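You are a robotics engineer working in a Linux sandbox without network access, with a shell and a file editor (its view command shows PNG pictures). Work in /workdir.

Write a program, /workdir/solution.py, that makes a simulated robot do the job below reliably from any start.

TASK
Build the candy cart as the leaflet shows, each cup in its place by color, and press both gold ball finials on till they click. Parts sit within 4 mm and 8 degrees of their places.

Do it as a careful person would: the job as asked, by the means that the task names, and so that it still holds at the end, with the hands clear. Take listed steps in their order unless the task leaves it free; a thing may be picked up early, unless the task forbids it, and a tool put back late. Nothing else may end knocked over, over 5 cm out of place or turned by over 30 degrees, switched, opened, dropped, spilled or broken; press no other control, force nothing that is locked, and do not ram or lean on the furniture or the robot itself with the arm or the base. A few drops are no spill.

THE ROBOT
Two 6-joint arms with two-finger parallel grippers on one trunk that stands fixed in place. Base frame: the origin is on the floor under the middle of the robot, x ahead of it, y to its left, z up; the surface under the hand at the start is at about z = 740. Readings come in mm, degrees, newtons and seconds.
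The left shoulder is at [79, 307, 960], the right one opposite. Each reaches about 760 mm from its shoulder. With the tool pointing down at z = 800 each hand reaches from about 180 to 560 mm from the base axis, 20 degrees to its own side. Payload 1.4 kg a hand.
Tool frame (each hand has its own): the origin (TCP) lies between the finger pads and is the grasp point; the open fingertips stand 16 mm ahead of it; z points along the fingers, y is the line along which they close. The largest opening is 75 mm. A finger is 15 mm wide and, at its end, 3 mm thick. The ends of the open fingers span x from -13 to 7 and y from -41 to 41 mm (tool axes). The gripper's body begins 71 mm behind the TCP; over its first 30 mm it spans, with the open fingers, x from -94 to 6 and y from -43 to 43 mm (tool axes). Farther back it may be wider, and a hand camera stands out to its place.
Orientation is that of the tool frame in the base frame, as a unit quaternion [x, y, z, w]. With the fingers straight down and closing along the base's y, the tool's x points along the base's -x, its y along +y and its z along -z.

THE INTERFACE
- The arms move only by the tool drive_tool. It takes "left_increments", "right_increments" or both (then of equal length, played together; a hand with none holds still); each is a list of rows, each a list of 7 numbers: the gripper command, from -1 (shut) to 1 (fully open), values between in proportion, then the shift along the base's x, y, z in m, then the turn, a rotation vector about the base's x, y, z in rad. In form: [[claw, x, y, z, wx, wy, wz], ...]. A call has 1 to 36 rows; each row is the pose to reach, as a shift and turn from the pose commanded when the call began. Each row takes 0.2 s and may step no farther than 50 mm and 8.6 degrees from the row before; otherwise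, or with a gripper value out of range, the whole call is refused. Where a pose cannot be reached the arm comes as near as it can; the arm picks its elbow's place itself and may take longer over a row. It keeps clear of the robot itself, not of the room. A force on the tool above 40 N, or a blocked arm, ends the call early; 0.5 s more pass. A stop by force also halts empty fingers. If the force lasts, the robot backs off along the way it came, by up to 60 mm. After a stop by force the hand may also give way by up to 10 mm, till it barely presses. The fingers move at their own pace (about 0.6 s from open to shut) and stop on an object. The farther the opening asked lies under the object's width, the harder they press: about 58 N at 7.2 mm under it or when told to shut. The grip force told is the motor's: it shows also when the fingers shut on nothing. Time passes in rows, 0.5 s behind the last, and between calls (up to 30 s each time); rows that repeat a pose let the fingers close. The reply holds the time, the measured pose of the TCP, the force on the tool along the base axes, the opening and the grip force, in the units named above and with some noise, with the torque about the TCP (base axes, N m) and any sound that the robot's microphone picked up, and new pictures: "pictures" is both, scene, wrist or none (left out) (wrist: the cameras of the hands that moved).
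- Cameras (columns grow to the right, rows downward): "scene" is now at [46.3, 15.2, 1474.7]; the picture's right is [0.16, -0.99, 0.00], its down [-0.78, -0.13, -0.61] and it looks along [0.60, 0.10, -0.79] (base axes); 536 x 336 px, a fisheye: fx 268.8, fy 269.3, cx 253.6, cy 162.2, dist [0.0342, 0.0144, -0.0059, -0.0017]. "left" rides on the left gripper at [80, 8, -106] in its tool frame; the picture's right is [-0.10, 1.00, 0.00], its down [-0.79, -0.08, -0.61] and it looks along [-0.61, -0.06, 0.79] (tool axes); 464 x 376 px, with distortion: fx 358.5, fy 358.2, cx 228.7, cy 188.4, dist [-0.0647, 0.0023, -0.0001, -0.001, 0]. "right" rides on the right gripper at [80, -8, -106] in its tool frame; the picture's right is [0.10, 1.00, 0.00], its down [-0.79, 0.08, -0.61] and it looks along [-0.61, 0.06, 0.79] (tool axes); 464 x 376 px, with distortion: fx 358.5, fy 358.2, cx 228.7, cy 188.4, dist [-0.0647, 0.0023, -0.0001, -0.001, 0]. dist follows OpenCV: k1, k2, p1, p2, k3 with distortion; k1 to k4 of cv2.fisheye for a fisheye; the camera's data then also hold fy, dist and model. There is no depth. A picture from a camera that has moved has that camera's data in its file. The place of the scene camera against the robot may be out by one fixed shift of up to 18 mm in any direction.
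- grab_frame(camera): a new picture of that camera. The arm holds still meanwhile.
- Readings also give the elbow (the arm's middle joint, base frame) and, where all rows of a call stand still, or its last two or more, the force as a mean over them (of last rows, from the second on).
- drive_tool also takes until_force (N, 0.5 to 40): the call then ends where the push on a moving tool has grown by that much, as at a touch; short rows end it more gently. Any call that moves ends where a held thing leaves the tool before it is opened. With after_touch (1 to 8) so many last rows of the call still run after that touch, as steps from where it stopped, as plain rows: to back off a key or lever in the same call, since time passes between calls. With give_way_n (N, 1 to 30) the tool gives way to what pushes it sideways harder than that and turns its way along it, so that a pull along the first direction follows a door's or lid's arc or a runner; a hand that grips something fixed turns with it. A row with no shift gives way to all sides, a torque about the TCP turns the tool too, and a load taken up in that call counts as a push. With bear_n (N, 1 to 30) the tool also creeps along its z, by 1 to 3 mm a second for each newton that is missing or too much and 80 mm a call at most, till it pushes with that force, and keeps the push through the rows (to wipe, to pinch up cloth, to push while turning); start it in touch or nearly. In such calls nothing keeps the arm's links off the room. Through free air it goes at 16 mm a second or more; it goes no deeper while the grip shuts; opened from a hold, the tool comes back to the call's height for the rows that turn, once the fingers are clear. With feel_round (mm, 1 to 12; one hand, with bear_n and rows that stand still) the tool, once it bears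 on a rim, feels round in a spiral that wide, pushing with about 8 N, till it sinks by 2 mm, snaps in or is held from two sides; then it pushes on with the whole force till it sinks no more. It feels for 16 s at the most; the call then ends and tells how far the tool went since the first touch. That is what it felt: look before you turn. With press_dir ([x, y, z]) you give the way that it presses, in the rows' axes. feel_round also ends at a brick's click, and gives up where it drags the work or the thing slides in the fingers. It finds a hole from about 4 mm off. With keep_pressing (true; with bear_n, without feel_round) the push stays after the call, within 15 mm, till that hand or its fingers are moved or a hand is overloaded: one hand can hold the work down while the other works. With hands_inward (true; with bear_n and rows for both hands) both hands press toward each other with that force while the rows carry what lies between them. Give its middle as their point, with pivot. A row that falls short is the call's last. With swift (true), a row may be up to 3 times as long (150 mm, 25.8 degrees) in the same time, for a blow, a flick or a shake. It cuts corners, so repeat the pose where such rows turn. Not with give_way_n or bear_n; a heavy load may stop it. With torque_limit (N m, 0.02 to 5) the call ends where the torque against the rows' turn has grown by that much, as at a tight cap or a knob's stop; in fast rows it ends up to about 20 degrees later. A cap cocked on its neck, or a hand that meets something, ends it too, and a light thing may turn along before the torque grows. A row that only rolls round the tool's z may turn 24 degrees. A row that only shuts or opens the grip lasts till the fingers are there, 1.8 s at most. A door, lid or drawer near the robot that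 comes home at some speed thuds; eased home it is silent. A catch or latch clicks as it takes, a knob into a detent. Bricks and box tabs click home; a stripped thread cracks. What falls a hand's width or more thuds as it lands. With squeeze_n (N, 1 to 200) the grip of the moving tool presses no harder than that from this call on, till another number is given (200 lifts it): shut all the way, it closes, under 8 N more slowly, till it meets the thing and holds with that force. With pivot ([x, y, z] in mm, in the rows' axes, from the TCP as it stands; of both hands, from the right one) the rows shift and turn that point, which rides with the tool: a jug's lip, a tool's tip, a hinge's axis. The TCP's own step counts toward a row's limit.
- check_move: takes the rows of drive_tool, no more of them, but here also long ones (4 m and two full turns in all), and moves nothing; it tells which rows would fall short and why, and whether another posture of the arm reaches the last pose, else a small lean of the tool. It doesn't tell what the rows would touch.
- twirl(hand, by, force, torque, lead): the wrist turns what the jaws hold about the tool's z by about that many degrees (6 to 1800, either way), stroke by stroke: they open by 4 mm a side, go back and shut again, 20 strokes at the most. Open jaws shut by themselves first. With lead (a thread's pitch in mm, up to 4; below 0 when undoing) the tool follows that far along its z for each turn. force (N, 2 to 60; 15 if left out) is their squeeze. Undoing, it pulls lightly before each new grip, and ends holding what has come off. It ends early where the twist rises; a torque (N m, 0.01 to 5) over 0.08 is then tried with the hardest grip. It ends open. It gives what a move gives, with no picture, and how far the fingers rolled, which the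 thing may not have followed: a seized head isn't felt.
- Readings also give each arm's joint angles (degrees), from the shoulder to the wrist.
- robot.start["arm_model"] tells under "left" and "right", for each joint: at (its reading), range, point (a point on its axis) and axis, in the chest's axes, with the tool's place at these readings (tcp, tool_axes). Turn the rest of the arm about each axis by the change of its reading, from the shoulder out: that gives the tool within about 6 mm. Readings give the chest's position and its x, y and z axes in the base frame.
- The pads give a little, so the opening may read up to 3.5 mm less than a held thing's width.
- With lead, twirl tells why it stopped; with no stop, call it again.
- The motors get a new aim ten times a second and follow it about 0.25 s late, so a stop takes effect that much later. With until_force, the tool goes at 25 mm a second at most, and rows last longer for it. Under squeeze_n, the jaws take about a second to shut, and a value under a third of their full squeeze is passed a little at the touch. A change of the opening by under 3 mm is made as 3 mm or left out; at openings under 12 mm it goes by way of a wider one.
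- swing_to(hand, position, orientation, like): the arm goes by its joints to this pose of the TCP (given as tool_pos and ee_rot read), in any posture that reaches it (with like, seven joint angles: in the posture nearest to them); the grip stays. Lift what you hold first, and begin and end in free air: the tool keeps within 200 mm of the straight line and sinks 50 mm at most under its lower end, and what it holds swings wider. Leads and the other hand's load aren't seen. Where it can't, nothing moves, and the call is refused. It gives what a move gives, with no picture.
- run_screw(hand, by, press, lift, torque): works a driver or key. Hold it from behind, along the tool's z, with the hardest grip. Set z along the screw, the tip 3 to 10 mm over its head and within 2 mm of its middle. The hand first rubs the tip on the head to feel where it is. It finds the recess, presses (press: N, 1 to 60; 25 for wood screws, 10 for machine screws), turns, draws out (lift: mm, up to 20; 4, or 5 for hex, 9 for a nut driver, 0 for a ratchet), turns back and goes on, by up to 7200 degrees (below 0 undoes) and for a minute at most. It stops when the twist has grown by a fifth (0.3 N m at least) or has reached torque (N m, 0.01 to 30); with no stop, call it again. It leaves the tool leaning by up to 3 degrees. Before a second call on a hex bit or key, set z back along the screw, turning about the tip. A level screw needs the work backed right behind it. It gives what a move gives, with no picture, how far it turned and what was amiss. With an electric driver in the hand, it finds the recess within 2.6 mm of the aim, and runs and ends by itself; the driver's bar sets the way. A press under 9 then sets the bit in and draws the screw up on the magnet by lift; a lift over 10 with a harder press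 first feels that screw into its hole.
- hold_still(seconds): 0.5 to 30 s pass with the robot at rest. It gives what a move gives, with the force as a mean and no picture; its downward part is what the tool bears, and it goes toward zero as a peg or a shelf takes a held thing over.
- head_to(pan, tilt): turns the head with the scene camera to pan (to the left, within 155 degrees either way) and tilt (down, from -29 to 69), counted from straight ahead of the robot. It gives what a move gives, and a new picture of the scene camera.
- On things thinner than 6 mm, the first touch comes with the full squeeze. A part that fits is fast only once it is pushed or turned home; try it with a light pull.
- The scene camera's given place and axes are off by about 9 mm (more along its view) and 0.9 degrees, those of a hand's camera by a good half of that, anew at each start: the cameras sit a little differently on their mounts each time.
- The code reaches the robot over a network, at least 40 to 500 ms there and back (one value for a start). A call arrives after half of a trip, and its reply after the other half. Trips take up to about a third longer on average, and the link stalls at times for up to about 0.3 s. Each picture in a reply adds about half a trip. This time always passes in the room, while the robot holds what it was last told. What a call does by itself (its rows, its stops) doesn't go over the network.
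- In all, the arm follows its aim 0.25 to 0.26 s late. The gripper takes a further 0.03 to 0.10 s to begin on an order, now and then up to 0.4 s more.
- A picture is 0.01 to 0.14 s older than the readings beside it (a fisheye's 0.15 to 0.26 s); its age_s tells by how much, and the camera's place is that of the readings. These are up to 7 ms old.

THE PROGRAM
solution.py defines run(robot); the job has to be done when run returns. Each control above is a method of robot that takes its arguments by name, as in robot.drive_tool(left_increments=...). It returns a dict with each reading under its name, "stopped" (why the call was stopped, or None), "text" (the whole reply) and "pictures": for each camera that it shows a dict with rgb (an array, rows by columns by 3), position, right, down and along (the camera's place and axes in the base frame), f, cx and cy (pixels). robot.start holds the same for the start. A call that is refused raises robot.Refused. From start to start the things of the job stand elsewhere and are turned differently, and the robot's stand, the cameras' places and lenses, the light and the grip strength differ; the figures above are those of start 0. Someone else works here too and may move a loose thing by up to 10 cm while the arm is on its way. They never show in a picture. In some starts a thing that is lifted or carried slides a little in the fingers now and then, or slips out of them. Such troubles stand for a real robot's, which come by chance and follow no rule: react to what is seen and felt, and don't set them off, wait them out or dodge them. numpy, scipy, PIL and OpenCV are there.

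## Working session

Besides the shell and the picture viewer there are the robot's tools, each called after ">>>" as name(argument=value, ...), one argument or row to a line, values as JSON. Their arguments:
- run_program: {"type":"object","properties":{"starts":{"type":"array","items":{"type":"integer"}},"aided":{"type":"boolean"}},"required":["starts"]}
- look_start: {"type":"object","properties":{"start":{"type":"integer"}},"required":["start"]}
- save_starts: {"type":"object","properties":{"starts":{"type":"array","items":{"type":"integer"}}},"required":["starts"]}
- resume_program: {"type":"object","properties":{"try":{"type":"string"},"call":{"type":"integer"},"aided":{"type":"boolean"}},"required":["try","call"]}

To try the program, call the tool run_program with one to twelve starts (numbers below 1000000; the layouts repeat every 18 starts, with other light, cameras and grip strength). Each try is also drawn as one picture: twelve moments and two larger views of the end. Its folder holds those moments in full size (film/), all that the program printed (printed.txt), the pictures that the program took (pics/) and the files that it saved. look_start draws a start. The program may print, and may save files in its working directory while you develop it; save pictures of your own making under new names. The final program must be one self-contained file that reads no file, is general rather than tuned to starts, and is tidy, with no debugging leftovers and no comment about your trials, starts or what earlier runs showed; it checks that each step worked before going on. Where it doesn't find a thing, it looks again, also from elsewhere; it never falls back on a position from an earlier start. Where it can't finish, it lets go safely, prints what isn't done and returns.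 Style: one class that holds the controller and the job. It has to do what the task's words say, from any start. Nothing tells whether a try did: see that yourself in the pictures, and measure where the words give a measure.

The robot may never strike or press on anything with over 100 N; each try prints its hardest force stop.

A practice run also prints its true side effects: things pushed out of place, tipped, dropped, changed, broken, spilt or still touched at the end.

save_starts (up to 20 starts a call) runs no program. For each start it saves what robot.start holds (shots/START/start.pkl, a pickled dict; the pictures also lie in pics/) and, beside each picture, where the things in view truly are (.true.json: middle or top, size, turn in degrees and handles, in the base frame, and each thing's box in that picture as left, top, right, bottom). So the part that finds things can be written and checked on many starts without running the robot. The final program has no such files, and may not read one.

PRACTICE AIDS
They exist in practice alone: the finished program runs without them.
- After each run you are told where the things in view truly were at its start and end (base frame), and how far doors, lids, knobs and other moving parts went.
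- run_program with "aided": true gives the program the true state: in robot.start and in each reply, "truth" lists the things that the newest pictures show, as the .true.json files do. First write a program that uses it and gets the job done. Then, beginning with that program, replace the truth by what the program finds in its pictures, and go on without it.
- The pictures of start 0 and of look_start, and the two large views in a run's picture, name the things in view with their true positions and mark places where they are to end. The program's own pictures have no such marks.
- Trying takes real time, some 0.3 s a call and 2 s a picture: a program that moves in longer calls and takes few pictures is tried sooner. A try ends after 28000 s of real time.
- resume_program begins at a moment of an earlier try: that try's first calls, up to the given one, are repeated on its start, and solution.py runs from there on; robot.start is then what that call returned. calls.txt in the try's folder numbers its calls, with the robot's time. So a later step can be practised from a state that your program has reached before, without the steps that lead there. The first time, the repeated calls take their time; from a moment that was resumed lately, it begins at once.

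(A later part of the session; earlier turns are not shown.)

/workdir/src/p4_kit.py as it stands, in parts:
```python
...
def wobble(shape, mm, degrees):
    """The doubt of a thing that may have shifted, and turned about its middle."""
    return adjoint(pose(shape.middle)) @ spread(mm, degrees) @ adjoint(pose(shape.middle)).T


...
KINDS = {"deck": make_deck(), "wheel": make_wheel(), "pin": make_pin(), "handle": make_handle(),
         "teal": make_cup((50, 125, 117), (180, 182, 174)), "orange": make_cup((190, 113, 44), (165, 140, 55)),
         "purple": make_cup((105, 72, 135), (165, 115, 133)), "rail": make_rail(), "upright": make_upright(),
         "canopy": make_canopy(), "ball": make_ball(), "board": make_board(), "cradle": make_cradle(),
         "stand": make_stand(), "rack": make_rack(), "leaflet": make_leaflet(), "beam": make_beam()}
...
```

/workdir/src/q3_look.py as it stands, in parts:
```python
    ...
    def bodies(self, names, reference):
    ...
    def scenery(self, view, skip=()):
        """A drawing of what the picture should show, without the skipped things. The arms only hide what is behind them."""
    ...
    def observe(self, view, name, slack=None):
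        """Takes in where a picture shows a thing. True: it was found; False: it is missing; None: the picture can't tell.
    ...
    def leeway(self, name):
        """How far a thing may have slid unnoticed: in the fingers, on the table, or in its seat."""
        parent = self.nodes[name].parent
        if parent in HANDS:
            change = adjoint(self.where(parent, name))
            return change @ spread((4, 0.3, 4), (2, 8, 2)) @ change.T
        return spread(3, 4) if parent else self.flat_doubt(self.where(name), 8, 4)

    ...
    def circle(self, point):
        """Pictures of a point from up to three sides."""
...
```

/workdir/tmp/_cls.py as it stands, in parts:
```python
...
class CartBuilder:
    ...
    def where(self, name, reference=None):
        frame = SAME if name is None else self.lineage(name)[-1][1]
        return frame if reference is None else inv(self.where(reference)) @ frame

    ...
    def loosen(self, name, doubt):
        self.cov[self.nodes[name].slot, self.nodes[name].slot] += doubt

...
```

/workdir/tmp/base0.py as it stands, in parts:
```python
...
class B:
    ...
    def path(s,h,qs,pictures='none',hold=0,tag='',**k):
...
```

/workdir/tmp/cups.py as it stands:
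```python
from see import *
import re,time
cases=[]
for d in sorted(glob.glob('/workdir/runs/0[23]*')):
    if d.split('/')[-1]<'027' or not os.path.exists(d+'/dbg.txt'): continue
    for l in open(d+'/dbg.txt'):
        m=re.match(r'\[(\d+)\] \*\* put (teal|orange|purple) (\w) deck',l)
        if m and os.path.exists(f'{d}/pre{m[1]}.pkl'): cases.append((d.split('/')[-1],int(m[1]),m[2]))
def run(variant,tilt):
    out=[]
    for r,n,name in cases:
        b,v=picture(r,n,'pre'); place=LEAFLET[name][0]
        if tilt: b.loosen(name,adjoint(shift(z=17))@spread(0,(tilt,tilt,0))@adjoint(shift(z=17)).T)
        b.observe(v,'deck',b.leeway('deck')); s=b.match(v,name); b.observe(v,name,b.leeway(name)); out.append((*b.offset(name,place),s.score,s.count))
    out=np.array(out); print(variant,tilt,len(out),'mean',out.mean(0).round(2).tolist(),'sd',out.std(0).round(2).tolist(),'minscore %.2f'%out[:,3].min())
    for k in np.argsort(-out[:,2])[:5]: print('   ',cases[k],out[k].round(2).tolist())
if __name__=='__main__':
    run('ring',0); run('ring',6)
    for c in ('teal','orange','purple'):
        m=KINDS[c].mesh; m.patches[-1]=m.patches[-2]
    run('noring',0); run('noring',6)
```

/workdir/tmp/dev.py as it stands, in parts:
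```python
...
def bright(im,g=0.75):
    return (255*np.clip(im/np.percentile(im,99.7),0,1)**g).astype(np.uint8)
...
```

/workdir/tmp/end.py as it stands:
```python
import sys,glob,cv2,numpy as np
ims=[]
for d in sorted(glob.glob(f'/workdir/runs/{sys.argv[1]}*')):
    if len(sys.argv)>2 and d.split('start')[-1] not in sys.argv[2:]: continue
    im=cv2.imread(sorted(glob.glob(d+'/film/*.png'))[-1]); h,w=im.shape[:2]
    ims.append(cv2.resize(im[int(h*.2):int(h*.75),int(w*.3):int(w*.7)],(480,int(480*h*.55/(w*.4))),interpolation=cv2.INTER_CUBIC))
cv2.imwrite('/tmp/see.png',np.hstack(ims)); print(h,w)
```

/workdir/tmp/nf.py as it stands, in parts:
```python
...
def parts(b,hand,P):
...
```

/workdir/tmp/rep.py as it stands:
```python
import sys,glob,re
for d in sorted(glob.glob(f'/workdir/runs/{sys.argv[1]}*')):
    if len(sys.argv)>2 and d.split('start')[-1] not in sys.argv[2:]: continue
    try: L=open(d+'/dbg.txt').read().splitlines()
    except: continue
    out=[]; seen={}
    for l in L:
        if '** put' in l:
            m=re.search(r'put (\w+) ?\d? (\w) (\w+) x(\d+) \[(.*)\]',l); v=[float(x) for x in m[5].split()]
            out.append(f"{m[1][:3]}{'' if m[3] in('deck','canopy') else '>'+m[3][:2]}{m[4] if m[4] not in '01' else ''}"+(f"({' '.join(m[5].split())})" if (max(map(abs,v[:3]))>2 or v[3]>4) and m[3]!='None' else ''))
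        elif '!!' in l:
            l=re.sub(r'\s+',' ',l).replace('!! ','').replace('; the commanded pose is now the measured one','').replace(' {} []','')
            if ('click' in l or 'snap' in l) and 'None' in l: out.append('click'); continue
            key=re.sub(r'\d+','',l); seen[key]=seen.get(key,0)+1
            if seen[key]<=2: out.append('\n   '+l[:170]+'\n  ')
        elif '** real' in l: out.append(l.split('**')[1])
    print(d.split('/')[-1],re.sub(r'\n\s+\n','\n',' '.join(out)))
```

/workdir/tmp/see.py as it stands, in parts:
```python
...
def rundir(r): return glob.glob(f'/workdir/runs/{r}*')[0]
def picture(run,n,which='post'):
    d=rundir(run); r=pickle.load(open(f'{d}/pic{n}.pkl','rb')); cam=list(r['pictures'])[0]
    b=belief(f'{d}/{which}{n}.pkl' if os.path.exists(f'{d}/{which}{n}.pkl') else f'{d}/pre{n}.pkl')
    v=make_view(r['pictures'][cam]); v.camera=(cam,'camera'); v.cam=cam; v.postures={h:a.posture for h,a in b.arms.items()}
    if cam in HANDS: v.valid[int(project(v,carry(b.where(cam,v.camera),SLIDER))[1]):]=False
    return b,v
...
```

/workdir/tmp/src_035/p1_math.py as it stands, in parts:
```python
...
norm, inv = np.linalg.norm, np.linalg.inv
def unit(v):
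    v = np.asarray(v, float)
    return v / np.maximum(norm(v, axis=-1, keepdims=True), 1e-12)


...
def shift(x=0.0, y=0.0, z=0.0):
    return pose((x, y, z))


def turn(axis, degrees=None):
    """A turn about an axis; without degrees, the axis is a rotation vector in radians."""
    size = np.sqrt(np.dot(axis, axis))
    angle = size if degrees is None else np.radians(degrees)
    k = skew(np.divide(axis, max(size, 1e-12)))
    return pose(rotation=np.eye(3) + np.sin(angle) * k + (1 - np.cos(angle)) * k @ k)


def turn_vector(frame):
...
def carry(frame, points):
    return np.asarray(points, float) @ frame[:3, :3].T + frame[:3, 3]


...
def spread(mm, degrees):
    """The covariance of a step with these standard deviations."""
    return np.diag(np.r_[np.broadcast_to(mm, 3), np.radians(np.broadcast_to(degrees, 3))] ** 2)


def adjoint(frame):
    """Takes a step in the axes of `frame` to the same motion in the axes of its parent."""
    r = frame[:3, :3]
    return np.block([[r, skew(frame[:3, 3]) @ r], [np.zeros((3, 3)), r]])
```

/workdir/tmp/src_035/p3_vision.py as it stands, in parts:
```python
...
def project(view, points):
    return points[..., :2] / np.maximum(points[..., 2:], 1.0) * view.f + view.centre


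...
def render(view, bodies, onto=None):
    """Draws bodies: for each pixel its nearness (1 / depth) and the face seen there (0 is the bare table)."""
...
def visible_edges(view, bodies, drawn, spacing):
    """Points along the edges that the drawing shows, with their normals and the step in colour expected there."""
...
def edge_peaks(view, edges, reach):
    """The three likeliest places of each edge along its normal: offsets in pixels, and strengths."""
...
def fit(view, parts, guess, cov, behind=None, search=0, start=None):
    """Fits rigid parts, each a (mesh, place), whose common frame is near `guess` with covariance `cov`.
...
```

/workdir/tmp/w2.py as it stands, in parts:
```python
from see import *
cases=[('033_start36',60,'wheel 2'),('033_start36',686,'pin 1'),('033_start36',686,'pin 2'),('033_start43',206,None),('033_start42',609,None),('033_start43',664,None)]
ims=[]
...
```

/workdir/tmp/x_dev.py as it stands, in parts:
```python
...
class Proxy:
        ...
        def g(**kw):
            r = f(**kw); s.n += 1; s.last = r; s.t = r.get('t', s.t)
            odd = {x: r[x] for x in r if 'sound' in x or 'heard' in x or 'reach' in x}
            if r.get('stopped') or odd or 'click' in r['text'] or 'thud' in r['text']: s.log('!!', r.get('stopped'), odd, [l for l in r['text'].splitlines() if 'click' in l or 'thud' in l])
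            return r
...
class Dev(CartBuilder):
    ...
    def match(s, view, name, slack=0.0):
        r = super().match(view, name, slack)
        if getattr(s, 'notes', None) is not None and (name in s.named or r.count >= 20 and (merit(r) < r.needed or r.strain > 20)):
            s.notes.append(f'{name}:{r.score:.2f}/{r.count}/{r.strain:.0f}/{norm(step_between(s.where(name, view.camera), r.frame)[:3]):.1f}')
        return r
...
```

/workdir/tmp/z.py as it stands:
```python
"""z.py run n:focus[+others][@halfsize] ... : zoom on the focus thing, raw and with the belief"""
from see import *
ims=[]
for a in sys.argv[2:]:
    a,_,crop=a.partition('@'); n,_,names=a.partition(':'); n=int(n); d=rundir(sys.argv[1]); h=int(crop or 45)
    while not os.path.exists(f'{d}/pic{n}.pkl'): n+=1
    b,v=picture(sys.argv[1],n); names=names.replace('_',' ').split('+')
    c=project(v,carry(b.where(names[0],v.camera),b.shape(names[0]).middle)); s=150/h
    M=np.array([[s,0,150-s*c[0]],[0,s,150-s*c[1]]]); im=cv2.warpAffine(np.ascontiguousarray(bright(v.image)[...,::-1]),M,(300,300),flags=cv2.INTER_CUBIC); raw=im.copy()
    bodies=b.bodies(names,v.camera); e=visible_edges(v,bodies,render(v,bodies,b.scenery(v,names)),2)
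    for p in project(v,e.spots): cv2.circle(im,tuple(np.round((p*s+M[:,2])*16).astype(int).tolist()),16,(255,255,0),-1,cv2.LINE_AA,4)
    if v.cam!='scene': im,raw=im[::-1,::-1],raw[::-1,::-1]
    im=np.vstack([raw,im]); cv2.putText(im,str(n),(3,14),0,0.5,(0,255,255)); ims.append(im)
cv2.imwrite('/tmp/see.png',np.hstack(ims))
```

>>> run_program(
  starts=[72,80,85,86,87,88],
)

```text
start 72: the program ran to its end; ended at 1647 s after 957 calls; force stops 0; side effects: none; picture: runs/037_start72/film.png
truly, at the start (base frame, mm): plywood cart deck middle [369.0, 17.0, 784.0], turned -103.0 degrees; pink cart wheel middle [245.0, 357.0, 791.0], turned -90.0 degrees; gold axle pin middle [195.0, -232.0, 754.0], turned -171.0 degrees; white scalloped rail middle [305.0, 305.0, 765.0], turned -90.0 degrees; white cart upright middle [430.0, 350.0, 817.0], turned -90.0 degrees; pink cart wheel middle [245.0, 253.0, 791.0], turned -90.0 degrees; white scalloped rail middle [365.0, 305.0, 765.0], turned -90.0 degrees; white cart upright middle [430.0, 260.0, 817.0], turned -90.0 degrees; teal candy cup middle [408.0, -195.0, 757.0], turned -49.0 degrees; orange candy cup middle [380.0, -367.0, 757.0], turned -97.0 degrees; purple candy cup middle [329.0, -220.0, 757.0], turned 15.0 degrees; striped canopy middle [573.0, -253.0, 759.0], turned -75.0 degrees; candy chalkboard middle [235.0, -237.0, 784.0], turned -90.0 degrees; cart handle middle [225.0, 70.0, 761.0], turned 0.0 degrees; gold ball finial middle [246.0, -349.0, 751.0], turned -81.0 degrees; gold ball finial middle [269.0, -411.0, 751.0], turned -25.0 degrees
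truly, at the end (base frame, mm): plywood cart deck middle [386.0, -26.0, 784.0], turned 150.0 degrees; pink cart wheel middle [369.0, 50.0, 786.0], turned 150.0 degrees; white scalloped rail middle [347.0, -48.0, 812.0], turned -30.0 degrees; white cart upright middle [284.0, 34.0, 864.0], turned 60.0 degrees; pink cart wheel middle [312.0, -48.0, 786.0], turned 150.0 degrees; white scalloped rail middle [386.0, 19.0, 812.0], turned -30.0 degrees; white cart upright middle [448.0, -62.0, 864.0], turned -120.0 degrees; teal candy cup middle [412.0, -41.0, 817.0], turned -2.0 degrees; orange candy cup middle [366.0, -15.0, 817.0], turned -38.0 degrees; purple candy cup middle [320.0, 14.0, 817.0], turned -32.0 degrees; striped canopy middle [366.0, -14.0, 920.0], turned -30.0 degrees; candy chalkboard middle [366.0, -14.0, 965.0], turned -30.0 degrees; cart handle middle [488.0, -84.0, 818.0], turned -30.0 degrees; gold ball finial middle [449.0, -62.0, 935.0], turned 54.0 degrees; gold ball finial middle [284.0, 34.0, 935.0], turned 96.0 degrees; white bearing disc middle [235.0, -695.0, 744.0], turned -90.0 degrees
the board won't go in
the right arm has no free way
the right arm has no free way
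the right arm has no free way
the purple isn't where it was
The cart is built.

start 80: the program ran to its end; ended at 1506 s after 718 calls; force stops 0; side effects: none; picture: runs/037_start80/film.png
truly, at the start (base frame, mm): plywood cart deck middle [557.0, 121.0, 784.0], turned 99.0 degrees; pink cart wheel middle [395.0, 407.0, 791.0], turned -90.0 degrees; gold axle pin middle [415.0, -162.0, 754.0], turned 53.0 degrees; white scalloped rail middle [455.0, 355.0, 765.0], turned -90.0 degrees; white cart upright middle [580.0, 400.0, 817.0], turned -90.0 degrees; pink cart wheel middle [395.0, 303.0, 791.0], turned -90.0 degrees; gold axle pin middle [354.0, -347.0, 754.0], turned 47.0 degrees; white scalloped rail middle [515.0, 355.0, 765.0], turned -90.0 degrees; white cart upright middle [580.0, 310.0, 817.0], turned -90.0 degrees; teal candy cup middle [450.0, -255.0, 757.0], turned -80.0 degrees; orange candy cup middle [465.0, -377.0, 757.0], turned 107.0 degrees; purple candy cup middle [552.0, -118.0, 757.0], turned -99.0 degrees; striped canopy middle [684.0, -286.0, 759.0], turned -33.0 degrees; candy chalkboard middle [385.0, -187.0, 784.0], turned -90.0 degrees; cart handle middle [375.0, 120.0, 761.0], turned 0.0 degrees; gold ball finial middle [476.0, -178.0, 751.0], turned -58.0 degrees
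truly, at the end (base frame, mm): plywood cart deck middle [403.0, -14.0, 784.0], turned 0.0 degrees; pink cart wheel middle [457.0, -71.0, 786.0], turned -180.0 degrees; white scalloped rail middle [426.0, 25.0, 812.0], turned -180.0 degrees; white cart upright middle [521.0, -14.0, 864.0], turned -89.0 degrees; pink cart wheel middle [456.0, 43.0, 786.0], turned -180.0 degrees; white scalloped rail middle [426.0, -53.0, 812.0], turned -180.0 degrees; white cart upright middle [331.0, -15.0, 864.0], turned -90.0 degrees; teal candy cup middle [372.0, -15.0, 817.0], turned -34.0 degrees; orange candy cup middle [425.0, -14.0, 817.0], turned 156.0 degrees; purple candy cup middle [480.0, -14.0, 817.0], turned -132.0 degrees; striped canopy middle [426.0, -14.0, 920.0], turned 0.0 degrees; candy chalkboard middle [425.0, -14.0, 965.0], turned -180.0 degrees; cart handle middle [285.0, -15.0, 818.0], turned 0.0 degrees; gold ball finial middle [521.0, -14.0, 935.0], turned -87.0 degrees; gold ball finial middle [331.0, -15.0, 935.0], turned -140.0 degrees; white bearing disc middle [385.0, -645.0, 744.0], turned -90.0 degrees
the deck isn't where it was
The cart is built.

start 85: the program ran to its end; ended at 1190 s after 676 calls; force stops 0; side effects: none; picture: runs/037_start85/film.png
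truly, at the start (base frame, mm): plywood cart deck middle [455.0, 129.0, 784.0], turned -2.0 degrees; pink cart wheel middle [295.0, 407.0, 791.0], turned -90.0 degrees; white scalloped rail middle [355.0, 355.0, 765.0], turned -90.0 degrees; white cart upright middle [480.0, 400.0, 817.0], turned -90.0 degrees; pink cart wheel middle [295.0, 303.0, 791.0], turned -90.0 degrees; gold axle pin middle [538.0, -7.0, 754.0], turned 117.0 degrees; white scalloped rail middle [415.0, 355.0, 765.0], turned -90.0 degrees; white cart upright middle [480.0, 310.0, 817.0], turned -90.0 degrees; teal candy cup middle [348.0, -242.0, 757.0], turned 60.0 degrees; orange candy cup middle [310.0, -327.0, 757.0], turned 157.0 degrees; purple candy cup middle [469.0, -29.0, 757.0], turned 77.0 degrees; striped canopy middle [518.0, -316.0, 759.0], turned 85.0 degrees; candy chalkboard middle [285.0, -187.0, 784.0], turned -90.0 degrees; cart handle middle [275.0, 120.0, 761.0], turned 0.0 degrees; gold ball finial middle [346.0, -159.0, 751.0], turned -98.0 degrees; gold ball finial middle [262.0, -250.0, 751.0], turned -178.0 degrees
truly, at the end (base frame, mm): plywood cart deck middle [451.0, 130.0, 784.0], turned -165.0 degrees; pink cart wheel middle [385.0, 172.0, 786.0], turned -165.0 degrees; white scalloped rail middle [418.0, 162.0, 812.0], turned -165.0 degrees; white cart upright middle [336.0, 100.0, 864.0], turned 105.0 degrees; pink cart wheel middle [414.0, 61.0, 786.0], turned -165.0 degrees; gold axle pin middle [381.0, 187.0, 794.0], turned 39.0 degrees; white scalloped rail middle [439.0, 86.0, 812.0], turned -165.0 degrees; white cart upright middle [521.0, 149.0, 864.0], turned -75.0 degrees; teal candy cup middle [480.0, 138.0, 817.0], turned 50.0 degrees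; orange candy cup middle [427.0, 124.0, 817.0], turned 141.0 degrees; purple candy cup middle [376.0, 110.0, 817.0], turned 93.0 degrees; striped canopy middle [429.0, 124.0, 920.0], turned 15.0 degrees; candy chalkboard middle [428.0, 124.0, 965.0], turned 15.0 degrees; cart handle middle [564.0, 161.0, 818.0], turned 15.0 degrees; gold ball finial middle [521.0, 149.0, 935.0], turned -62.0 degrees; gold ball finial middle [336.0, 100.0, 935.0], turned 166.0 degrees
the ball 2 isn't where it was
The cart is built.

start 86: the program ran to its end; ended at 1549 s after 728 calls; force stops 0; side effects: none; picture: runs/037_start86/film.png
truly, at the start (base frame, mm): plywood cart deck middle [459.0, -8.0, 784.0], turned -28.0 degrees; pink cart wheel middle [295.0, 307.0, 791.0], turned -90.0 degrees; gold axle pin middle [261.0, -67.0, 754.0], turned -44.0 degrees; white scalloped rail middle [355.0, 255.0, 765.0], turned -90.0 degrees; white cart upright middle [480.0, 300.0, 817.0], turned -90.0 degrees; pink cart wheel middle [295.0, 203.0, 791.0], turned -90.0 degrees; gold axle pin middle [324.0, -198.0, 746.0], turned 92.0 degrees; white scalloped rail middle [415.0, 255.0, 765.0], turned -90.0 degrees; white cart upright middle [480.0, 210.0, 817.0], turned -90.0 degrees; teal candy cup middle [448.0, -279.0, 757.0], turned -89.0 degrees; orange candy cup middle [379.0, -482.0, 757.0], turned -7.0 degrees; purple candy cup middle [430.0, -192.0, 757.0], turned 21.0 degrees; striped canopy middle [573.0, -428.0, 759.0], turned 157.0 degrees; candy chalkboard middle [285.0, -287.0, 784.0], turned -90.0 degrees; cart handle middle [275.0, 20.0, 761.0], turned 0.0 degrees; gold ball finial middle [319.0, -293.0, 751.0], turned 147.0 degrees
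truly, at the end (base frame, mm): plywood cart deck middle [381.0, -21.0, 784.0], turned -76.0 degrees; pink cart wheel middle [338.0, -86.0, 786.0], turned 104.0 degrees; white scalloped rail middle [349.0, -53.0, 812.0], turned -76.0 degrees; white cart upright middle [363.0, 49.0, 864.0], turned 14.0 degrees; pink cart wheel middle [449.0, -58.0, 786.0], turned -76.0 degrees; white scalloped rail middle [424.0, -33.0, 812.0], turned -76.0 degrees; white cart upright middle [410.0, -135.0, 864.0], turned -166.0 degrees; teal candy cup middle [373.0, 9.0, 817.0], turned -45.0 degrees; orange candy cup middle [387.0, -43.0, 817.0], turned 131.0 degrees; purple candy cup middle [400.0, -95.0, 817.0], turned 169.0 degrees; striped canopy middle [387.0, -43.0, 920.0], turned -76.0 degrees; candy chalkboard middle [387.0, -43.0, 965.0], turned -76.0 degrees; cart handle middle [353.0, 94.0, 818.0], turned 104.0 degrees; gold ball finial middle [410.0, -135.0, 935.0], turned 58.0 degrees; gold ball finial middle [363.0, 49.0, 935.0], turned -32.0 degrees; white balloon collar middle [330.0, 645.0, 749.0], turned -90.0 degrees
The cart is built.

start 87: the program ran to its end; ended at 1249 s after 754 calls; force stops 0; side effects: none; picture: runs/037_start87/film.png
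truly, at the start (base frame, mm): plywood cart deck middle [550.0, 145.0, 784.0], turned 86.0 degrees; pink cart wheel middle [395.0, 457.0, 791.0], turned -90.0 degrees; gold axle pin middle [427.0, 160.0, 754.0], turned 104.0 degrees; white scalloped rail middle [455.0, 405.0, 765.0], turned -90.0 degrees; white cart upright middle [580.0, 450.0, 817.0], turned -90.0 degrees; pink cart wheel middle [395.0, 353.0, 791.0], turned -90.0 degrees; gold axle pin middle [414.0, 28.0, 754.0], turned -23.0 degrees; white scalloped rail middle [515.0, 405.0, 765.0], turned -90.0 degrees; white cart upright middle [580.0, 360.0, 817.0], turned -90.0 degrees; teal candy cup middle [500.0, -210.0, 757.0], turned -106.0 degrees; orange candy cup middle [517.0, -311.0, 757.0], turned 18.0 degrees; purple candy cup middle [469.0, -106.0, 757.0], turned -141.0 degrees; striped canopy middle [654.0, -199.0, 759.0], turned -78.0 degrees; candy chalkboard middle [385.0, -137.0, 784.0], turned -90.0 degrees; cart handle middle [375.0, 170.0, 761.0], turned 0.0 degrees; gold ball finial middle [354.0, -187.0, 751.0], turned -169.0 degrees
truly, at the end (base frame, mm): plywood cart deck middle [548.0, 53.0, 784.0], turned 149.0 degrees; pink cart wheel middle [473.0, 31.0, 786.0], turned 149.0 degrees; white scalloped rail middle [548.0, 98.0, 812.0], turned 149.0 degrees; white cart upright middle [609.0, 16.0, 864.0], turned -121.0 degrees; pink cart wheel middle [532.0, 129.0, 786.0], turned -31.0 degrees; gold axle pin middle [540.0, 142.0, 794.0], turned -175.0 degrees; white scalloped rail middle [508.0, 32.0, 812.0], turned 149.0 degrees; white cart upright middle [446.0, 114.0, 864.0], turned -121.0 degrees; teal candy cup middle [575.0, 37.0, 817.0], turned -128.0 degrees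; orange candy cup middle [529.0, 65.0, 817.0], turned -13.0 degrees; purple candy cup middle [481.0, 92.0, 817.0], turned -141.0 degrees; striped canopy middle [528.0, 65.0, 920.0], turned -31.0 degrees; candy chalkboard middle [528.0, 65.0, 965.0], turned -31.0 degrees; cart handle middle [649.0, -9.0, 818.0], turned -31.0 degrees; gold ball finial middle [447.0, 114.0, 935.0], turned 174.0 degrees; gold ball finial middle [609.0, 16.0, 935.0], turned 41.0 degrees
The cart is built.

start 88: the program ran to its end; ended at 1185 s after 650 calls; force stops 0; side effects: none; picture: runs/037_start88/film.png
truly, at the start (base frame, mm): plywood cart deck middle [565.0, 97.0, 784.0], turned -15.0 degrees; pink cart wheel middle [395.0, 407.0, 791.0], turned -90.0 degrees; white scalloped rail middle [455.0, 355.0, 765.0], turned -90.0 degrees; white cart upright middle [580.0, 400.0, 817.0], turned -90.0 degrees; pink cart wheel middle [395.0, 303.0, 791.0], turned -90.0 degrees; gold axle pin middle [353.0, -163.0, 754.0], turned 65.0 degrees; white scalloped rail middle [515.0, 355.0, 765.0], turned -90.0 degrees; white cart upright middle [580.0, 310.0, 817.0], turned -90.0 degrees; teal candy cup middle [516.0, -168.0, 757.0], turned -87.0 degrees; orange candy cup middle [431.0, -391.0, 757.0], turned 105.0 degrees; purple candy cup middle [449.0, -137.0, 757.0], turned 69.0 degrees; striped canopy middle [612.0, -176.0, 759.0], turned 94.0 degrees; candy chalkboard middle [385.0, -187.0, 784.0], turned -90.0 degrees; cart handle middle [375.0, 120.0, 761.0], turned 0.0 degrees; gold ball finial middle [337.0, -248.0, 751.0], turned -102.0 degrees; gold ball finial middle [350.0, -432.0, 751.0], turned -158.0 degrees
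truly, at the end (base frame, mm): plywood cart deck middle [403.0, 3.0, 784.0], turned -2.0 degrees; pink cart wheel middle [455.0, -55.0, 786.0], turned 178.0 degrees; white scalloped rail middle [428.0, 42.0, 812.0], turned 178.0 degrees; white cart upright middle [521.0, 0.0, 864.0], turned -92.0 degrees; pink cart wheel middle [458.0, 59.0, 786.0], turned 179.0 degrees; white scalloped rail middle [426.0, -36.0, 812.0], turned 178.0 degrees; white cart upright middle [331.0, 5.0, 864.0], turned -92.0 degrees; teal candy cup middle [372.0, 5.0, 817.0], turned -36.0 degrees; orange candy cup middle [425.0, 3.0, 817.0], turned 119.0 degrees; purple candy cup middle [480.0, 2.0, 817.0], turned 82.0 degrees; striped canopy middle [426.0, 2.0, 920.0], turned 179.0 degrees; candy chalkboard middle [426.0, 2.0, 965.0], turned 179.0 degrees; cart handle middle [286.0, 8.0, 818.0], turned -1.0 degrees; gold ball finial middle [331.0, 5.0, 935.0], turned -89.0 degrees; gold ball finial middle [521.0, 0.0, 935.0], turned -10.0 degrees; white bearing disc middle [385.0, -645.0, 744.0], turned -90.0 degrees
the deck isn't where it was
The cart is built.
```

```bash
cd /workdir/tmp; export OMP_NUM_THREADS=1; python3 rep.py 037 | cut -c1-200; python3 end.py 037
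```

```text
037_start72 dec>No whe whe pin2 
   [340] TROUBLE the board won't go in
   [342] TROUBLE the right arm has no free way
   [343] TROUBLE the right arm has no free way
   boa>No14 pin3 han tea ora 
   [509] TROUBLE the purple isn't where it was
   [523] find purple 4 True [ 331.2 -220.3 739.8] -> [ 413.5 -212.9 740. ] [-0. 0. 1.]
   [523] at purple None [ 413.5 -212.9 757. ] x [1. 0. 0.] y [-0. 1. -0.] z [-0. 0. 1.]
   pur rai rai upr upr2 can3 click bal click bal5 boa2  real 2314 cpu 365
037_start80 
   [33] TROUBLE the deck isn't where it was
   [46] find deck 4 True [552.8 143.3 806. ] -> [502.5 142.5 806. ] [-0. 0. 1.]
   [46] at deck None [505.7 119.8 784.1] x [-0.1 1. -0. ] y [-1. -0.1 -0. ] z [-0. 0. 1.]
   dec>No whe2 whe2 pin2 pin>st pin2 han tea ora pur rai2 rai2 upr upr3 can2 click bal click bal boa2  real 1956 cpu 291
037_start85 
   [30] find canopy 12 True [ 519. -330.2 757.2] -> [ 517.2 -311.2 757.3] [ 0. -0. 1.]
   [30] find pin 2 12 False [ 0. 0. 5000.] -> [ 0. 0. 5000.] [0. 0. 1.]
   [60] at pin 2 None [ 250.5 -287.1 754.5] x [ 1. -0. 0.] y [0. 1. 0.] z [-0. -0. 1.]
   dec>No whe whe pin8 pin han tea ora pur rai rai upr2 upr can2 click bal 
   [585] TROUBLE the ball 2 isn't where it was
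   [599] find ball 2 4 True [ 347. -160.3 739.9] -> [380.5 -88.8 740. ] [-0. 0. 1.]
   [599] at ball 2 None [380.5 -88.8 751. ] x [ 1. -0. 0.] y [ 0. 1. -0.] z [-0. 0. 1.]
   click bal boa  real 1716 cpu 296
037_start86 
   [30] find pin 2 12 False [ 0. 0. 5000.] -> [ 0. 0. 5000.] [0. 0. 1.]
   [60] at pin 2 None [ 322.4 -199.5 746.3] x [-0.1 1. 0. ] y [-0. -0. 1.] z [1. 0.1 0. ]
   dec>No whe whe pin>No pin pin(-0.7 0.5 2.2 0.3) 
   [230] at pin 1 deck [466.3 -52.2 794.6] x [ 0.3 -1. 0. ] y [ 1. 0.3 -0. ] z [-0. 0. 1.]
   han tea ora(2.7 0.9 1.6 5.3) 
   [306] find deck 2 False [389. -44.1 805.3] -> [389. -44.1 805.3] [0. 0. 1.]
   [310] find deck 2 False [389. -44.1 805.3] -> [389. -44.1 805.3] [0. 0. 1.]
   pur2 rai rai2 upr3 upr2 can3 click bal2 click bal boa3  real 2084 cpu 383
037_start87 dec>No whe whe pin(0.1 0.9 2.5 1.3) pin4 han tea ora pur rai2 rai2 upr3 upr can click bal click bal boa2  real 1874 cpu 378
037_start88 
   [33] TROUBLE the deck isn't where it was
   [46] find deck 4 True [587.5 90.8 806. ] -> [505.4 69.1 806. ] [-0. 0. 1.]
   [46] at deck None [483.3 75.3 784.1] x [ 1. -0.3 0. ] y [ 0.3 1. -0. ] z [-0. 0. 1.]
   dec>No whe whe pin2 pin2 han tea ora pur2 rai rai upr2 upr can2 click bal click bal boa3  real 1703 cpu 268
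400 640
```

View /tmp/see.png

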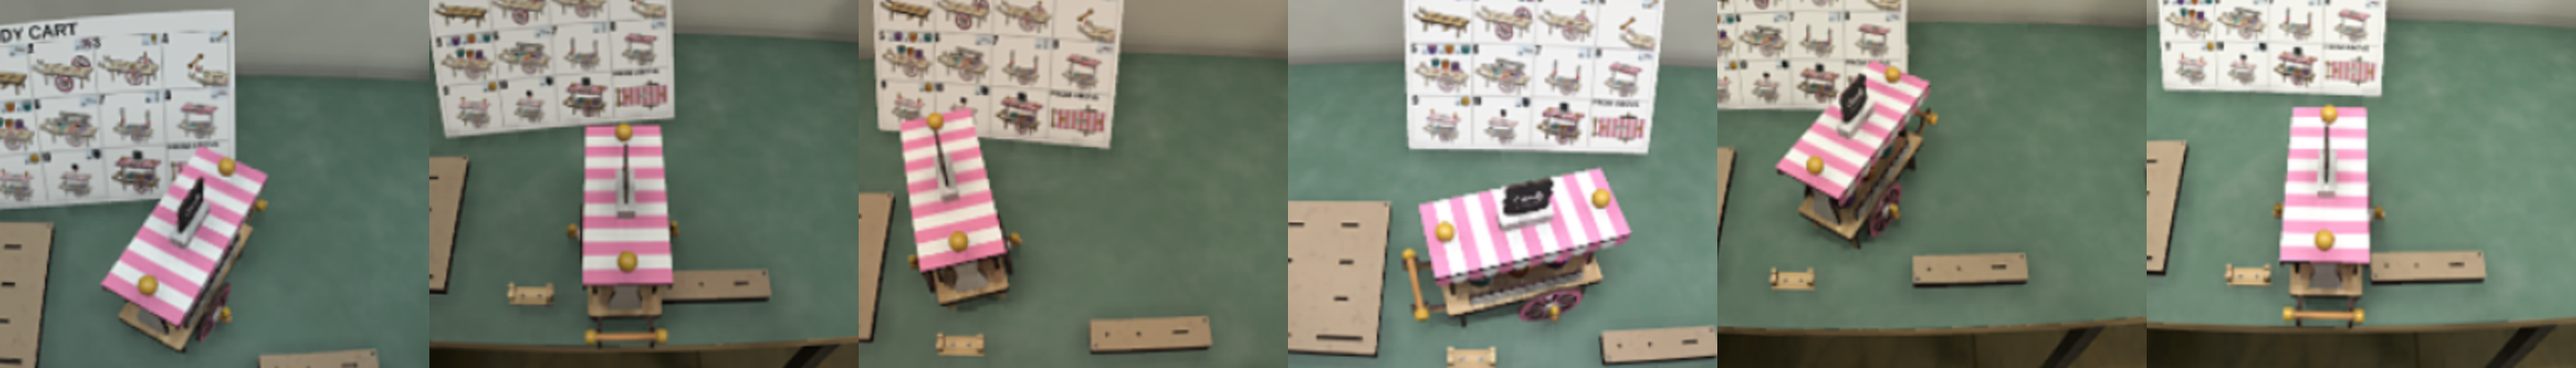

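```bash
cd /workdir/tmp; export OMP_NUM_THREADS=1; awk '/take orange/{c=1} /take purple/{exit} c' ../runs/037_start86/dbg.txt | cut -c1-170; N=$(grep "put orange" ../runs/037_start86/dbg.txt | sed 's/^\[\([0-9]*\).*/\1/'); python3 z.py 037_start86 $((N-5)):orange+deck@80 $N:orange+deck@75 $((N+14)):orange@90 $((N+45)):orange@70 724:orange@45 728:orange@45
```

```text
[278]  take orange right #4 w44 cost 1.2 tilt 10 at [ 378.6 -482.   774.9]
[281]  look r orange:0.76/149/7/2.6
[283]  look r orange:0.79/154/2/0.3
[288]  look r orange:0.74/155/0/0.6 orange:0.73/153/0/0.6
[288]   held 42.2 [-0.8 -0.  -0.6 -0.1 -1.2 -1. ]
[290]  look r deck:0.78/476/4/2.1 orange:0.36/154/2/0.7 orange:0.37/158/3/0.6
[292]  look r deck:0.77/458/0/0.3 orange:0.34/159/0/0.4 orange:0.39/169/4/13.5
[296]   adv 2.0 [0.4 0.4 8.  1.1] -> [0.2 1.  2.4 0.1] 2.4
[297]   adv -2.0 [0.2 1.  2.4 0.1] -> [ 1.7  0.3 -0.5  0.4] -0.5
[298]  look r deck:0.66/1243/1/0.9 orange:0.36/137/3/2.5 orange:0.38/136/2/2.3
[298]   in hand [ 0.3  0.  -0.4 -0.7 -4.5 -0.4]
[302]  look r deck:0.78/459/6/2.7 orange:0.39/116/2/0.9
[302] ** put orange r deck x1 [2.7 0.9 1.6 5.3]
[302] == step purple t=685
Still running in the background as job /tmp/bash_jobs.1000/3ce30c09fb34 (pid 11420).
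```

View /tmp/see.png

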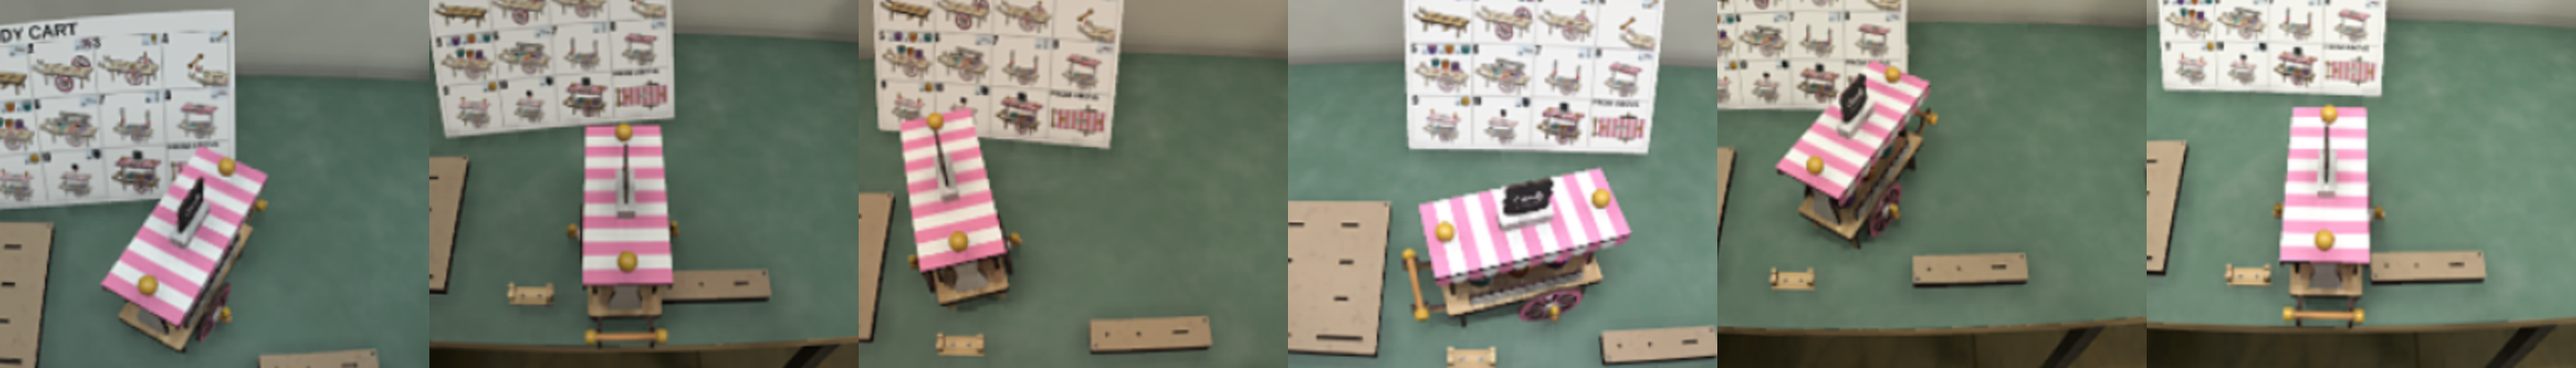

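```bash
kill -- -$(cat /tmp/bash_jobs.1000/3ce30c09fb34/pid); cd /workdir/tmp; export OMP_NUM_THREADS=1; sed -i "s/    while not os.path.exists(f'{d}\/pic{n}.pkl'): n+=1/    n=min((int(f.split('pic')[-1][:-4]) for f in glob.glob(d+'\/pic*.pkl')),key=lambda k:(k<n,abs(k-n)))/" z.py; timeout 100 python3 z.py 037_start86 292:orange+deck@80 298:orange+deck@80 302:orange+deck@75 316:orange@90 347:orange@70 724:orange@45
```

```text
(no output)
```

View /tmp/see.png

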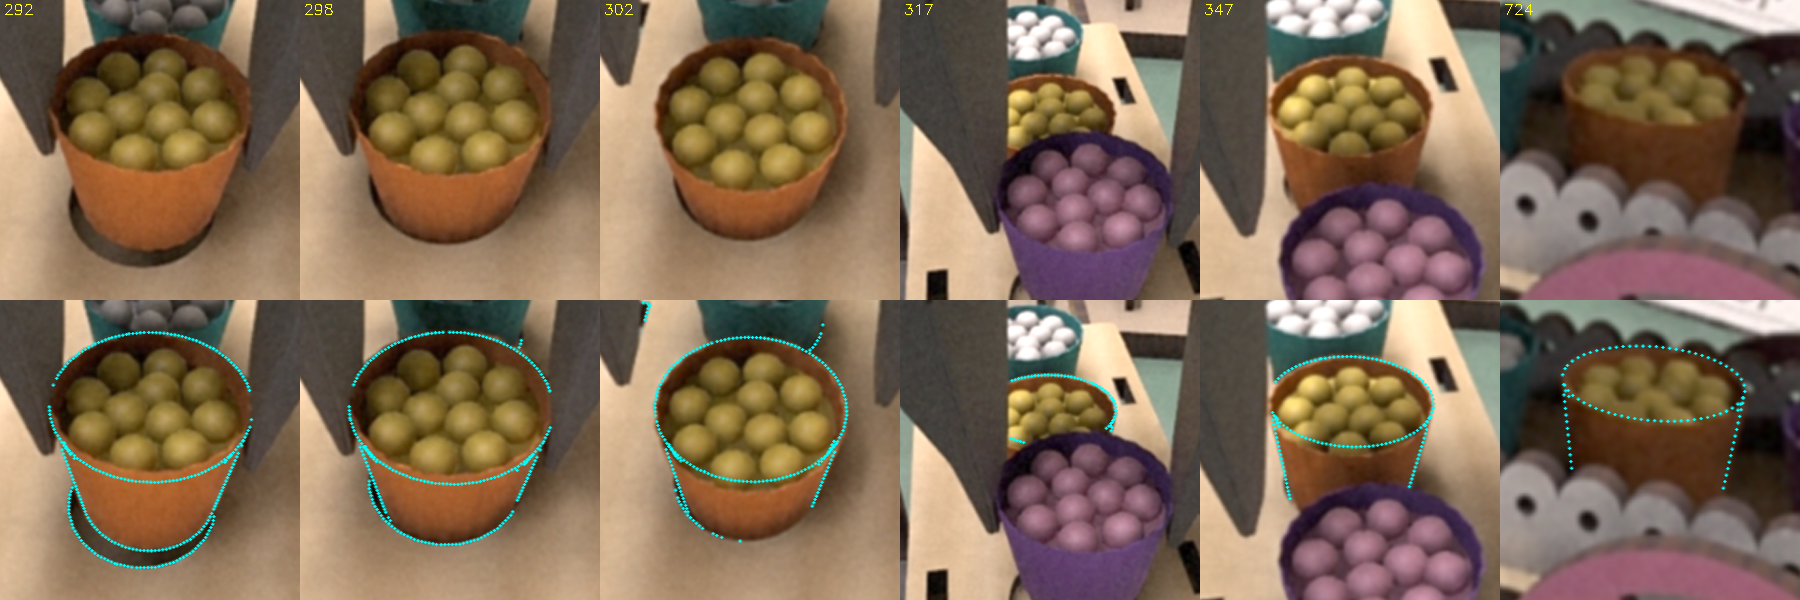

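```bash
cd /workdir/tmp; export OMP_NUM_THREADS=1; cat > c2.py <<'E'
from see import *
ims=[]
for run,n in (('037_start86',288),('037_start86',292),('037_start86',302),('035_start63',329),('033_start43',413)):
    b,v=picture(run,n,'post'); name='orange'; g=b.where(name,v.camera); parts=b.bodies([name],name); beh=b.scenery(v,[name]); out=[]
    A=adjoint(shift(z=27)); cov=A@spread((2,2,2),(8,8,1))@A.T; ax=g[0,:3]*[1,1,0]
    for t in range(-15,16,3):
        r=fit(v,parts,g,cov,beh,3,g@shift(z=27)@turn(ax,t)@shift(z=-27)); W=b.where(v.camera)@r.frame
        out.append((round(r.score,2),round(np.degrees(turn_vector(inv(g)@r.frame))@unit(ax),1),round(np.degrees(np.arccos(W[2,2])),1),r))
    print(run,n,[tuple(map(float,o[:3])) for o in out]); r=max(out,key=lambda o:o[0])[3]
    bod=[(parts[0][0],r.frame)]; e=visible_edges(v,bod,render(v,bod,beh),3); pl,st=edge_peaks(v,e,2); hit=(st*np.exp(-0.5*pl**2)).max(1)
    c=project(v,carry(r.frame,(0,0,20))); s=2.4; M=np.array([[s,0,170-s*c[0]],[0,s,170-s*c[1]]]); im=cv2.warpAffine(np.ascontiguousarray(bright(v.image)[...,::-1]),M,(340,340),flags=cv2.INTER_CUBIC)
    for p,h in zip(project(v,e.spots),hit): cv2.circle(im,tuple(np.round(p*s+M[:,2]).astype(int).tolist()),2,(255*h,255*h,255*(1-h)),-1)
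    ims.append(im[::-1,::-1])
cv2.imwrite('/tmp/see.png',np.hstack(ims))
E
timeout 200 python3 c2.py
```

```text
037_start86 288 [(0.49, -6.8, 7.3), (0.5, -6.4, 6.8), (0.49, -6.3, 6.7), (0.51, -4.0, 4.4), (0.74, -0.2, 0.7), (0.75, -0.2, 0.7), (0.74, -0.2, 0.7), (0.52, 4.3, 4.3), (0.53, 4.4, 4.4), (0.54, 4.2, 4.3), (0.53, 4.4, 4.3)]
037_start86 292 [(0.3, -8.1, 9.2), (0.31, -2.8, 3.4), (0.31, -2.8, 3.4), (0.32, -2.7, 3.3), (0.34, -0.7, 1.3), (0.35, -0.4, 1.1), (0.36, -0.3, 1.0), (0.33, 8.0, 7.7), (0.34, 10.5, 10.4), (0.33, 8.2, 7.8), (0.35, 14.7, 14.8)]
037_start86 302 [(0.36, -14.0, 10.8), (0.35, -15.6, 12.0), (0.36, -11.0, 6.1), (0.36, -8.6, 6.1), (0.37, 1.1, 6.5), (0.39, 0.5, 5.8), (0.41, 0.5, 5.7), (0.38, 0.9, 6.5), (0.38, 0.6, 5.9), (0.41, -0.2, 5.0), (0.26, 14.6, 20.0)]
035_start63 329 [(0.36, -4.2, 3.9), (0.35, -5.1, 4.7), (0.33, -4.9, 4.6), (0.34, -4.4, 4.0), (0.45, 0.5, 1.6), (0.45, 0.5, 1.6), (0.45, 2.8, 3.6), (0.43, 3.4, 4.3), (0.44, 5.5, 6.1), (0.44, 5.6, 6.1), (0.31, 11.3, 11.7)]
033_start43 413 [(0.44, -5.7, 6.5), (0.42, -6.0, 6.8), (0.43, -5.8, 6.7), (0.41, -6.0, 6.8), (0.42, 0.3, 1.3), (0.44, 0.2, 1.5), (0.41, 4.4, 3.7), (0.42, 4.8, 4.0), (0.42, 4.4, 3.7), (0.39, 7.2, 6.4), (0.37, 6.4, 5.6)]
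```

View /tmp/see.png

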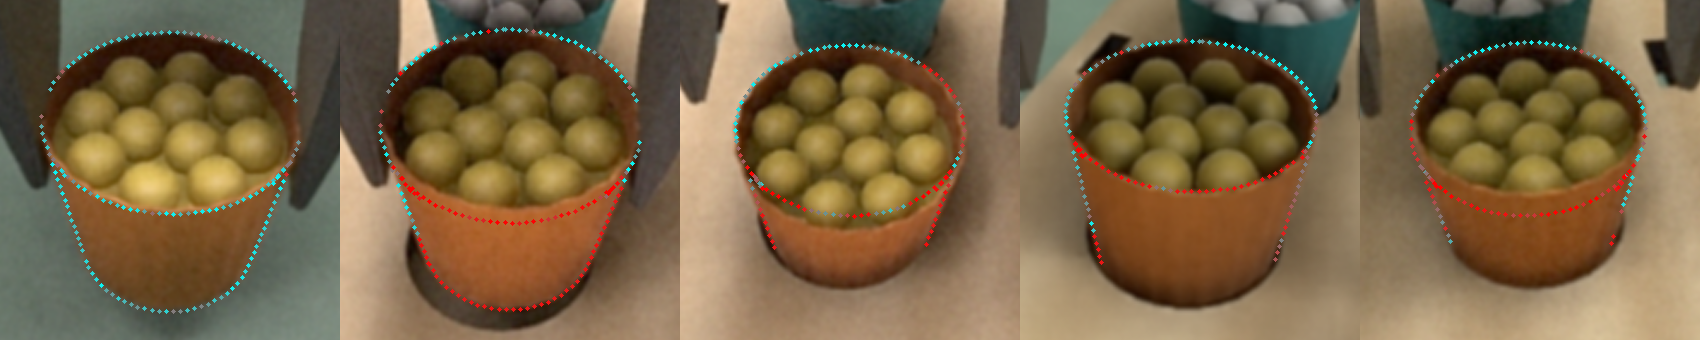

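```bash
cd /workdir/tmp; export OMP_NUM_THREADS=1; cat > c3.py <<'E'
from cups import *
import copy
base={c:KINDS[c].mesh.colours.copy() for c in ('teal','orange','purple')}
data=[]
for r,n,name in cases:
    if r[:3]<'032': continue
    b,v=picture(r,n,'pre'); b.observe(v,'deck',b.leeway('deck'))
    if r[:3]<'036': b.loosen(name,wobble(KINDS[name],0,(6,6,0)))
    d=rundir(r); k=max(j for j in range(n-12,n-2) if os.path.exists(f'{d}/pic{j}.pkl') and os.path.exists(f'{d}/post{j}.pkl')); 
    t=[int(m[1]) for m in map(re.compile(r'\[(\d+)\]  take '+name).match,open(d+'/dbg.txt')) if m and int(m[1])<n][-1]
    j=min(j for j in range(t+1,n) if os.path.exists(f'{d}/pic{j}.pkl'))
    data.append((r,n,name,b,v,picture(r,j,'post')))
for outer,inner in eval(sys.argv[1]):
    for c in base: KINDS[c].mesh.colours[:]=base[c]; KINDS[c].mesh.colours[1:33]*=outer; KINDS[c].mesh.colours[33:65]*=inner
    res={c:[] for c in base}
    for r,n,name,b,v,(b2,v2) in data:
        s=b.match(v,name); T=b.where(v.camera,'deck')@s.frame; tilt=np.degrees(np.arccos(T[2,2]))
        if (r,n)==('035_start65',331): perched=(round(s.score,2),round(tilt,1)); continue
        res[name].append((s.score,tilt,b2.match(v2,name).score))
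    print(outer,inner,'perched',*perched,{c:'%.2f min %.2f tilt %.1f max %.1f mat %.2f'%(np.mean(x,0)[0],np.min(x,0)[0],np.mean(x,0)[1],np.max(x,0)[1],np.mean(x,0)[2]) for c,x in res.items()},flush=True)
E
timeout 550 python3 c3.py "[(1,1),(1.5,1),(2,1),(2.5,1),(1.5,0.7),(2,0.7)]"
```

```text
1 1 perched 0.52 12.0 {'teal': '0.69 min 0.60 tilt 1.1 max 1.8 mat 0.68', 'orange': '0.56 min 0.39 tilt 1.2 max 5.5 mat 0.68', 'purple': '0.67 min 0.53 tilt 0.9 max 2.0 mat 0.68'}
1.5 1 perched 0.54 12.0 {'teal': '0.71 min 0.60 tilt 1.1 max 1.8 mat 0.69', 'orange': '0.58 min 0.35 tilt 1.2 max 6.3 mat 0.68', 'purple': '0.67 min 0.56 tilt 0.9 max 1.9 mat 0.68'}
2 1 perched 0.67 12.0 {'teal': '0.72 min 0.59 tilt 1.1 max 1.8 mat 0.67', 'orange': '0.62 min 0.51 tilt 0.8 max 2.2 mat 0.67', 'purple': '0.67 min 0.59 tilt 0.9 max 1.9 mat 0.67'}
2.5 1 perched 0.7 12.0 {'teal': '0.72 min 0.59 tilt 1.1 max 1.8 mat 0.63', 'orange': '0.66 min 0.51 tilt 1.0 max 3.0 mat 0.63', 'purple': '0.66 min 0.59 tilt 1.1 max 2.0 mat 0.64'}
1.5 0.7 perched 0.54 12.0 {'teal': '0.71 min 0.60 tilt 1.1 max 1.8 mat 0.70', 'orange': '0.58 min 0.39 tilt 1.2 max 5.5 mat 0.69', 'purple': '0.67 min 0.55 tilt 0.9 max 2.1 mat 0.69'}
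2 0.7 perched 0.67 12.0 {'teal': '0.72 min 0.60 tilt 1.1 max 1.7 mat 0.68', 'orange': '0.62 min 0.51 tilt 0.9 max 2.2 mat 0.68', 'purple': '0.66 min 0.58 tilt 1.0 max 1.9 mat 0.68'}
```

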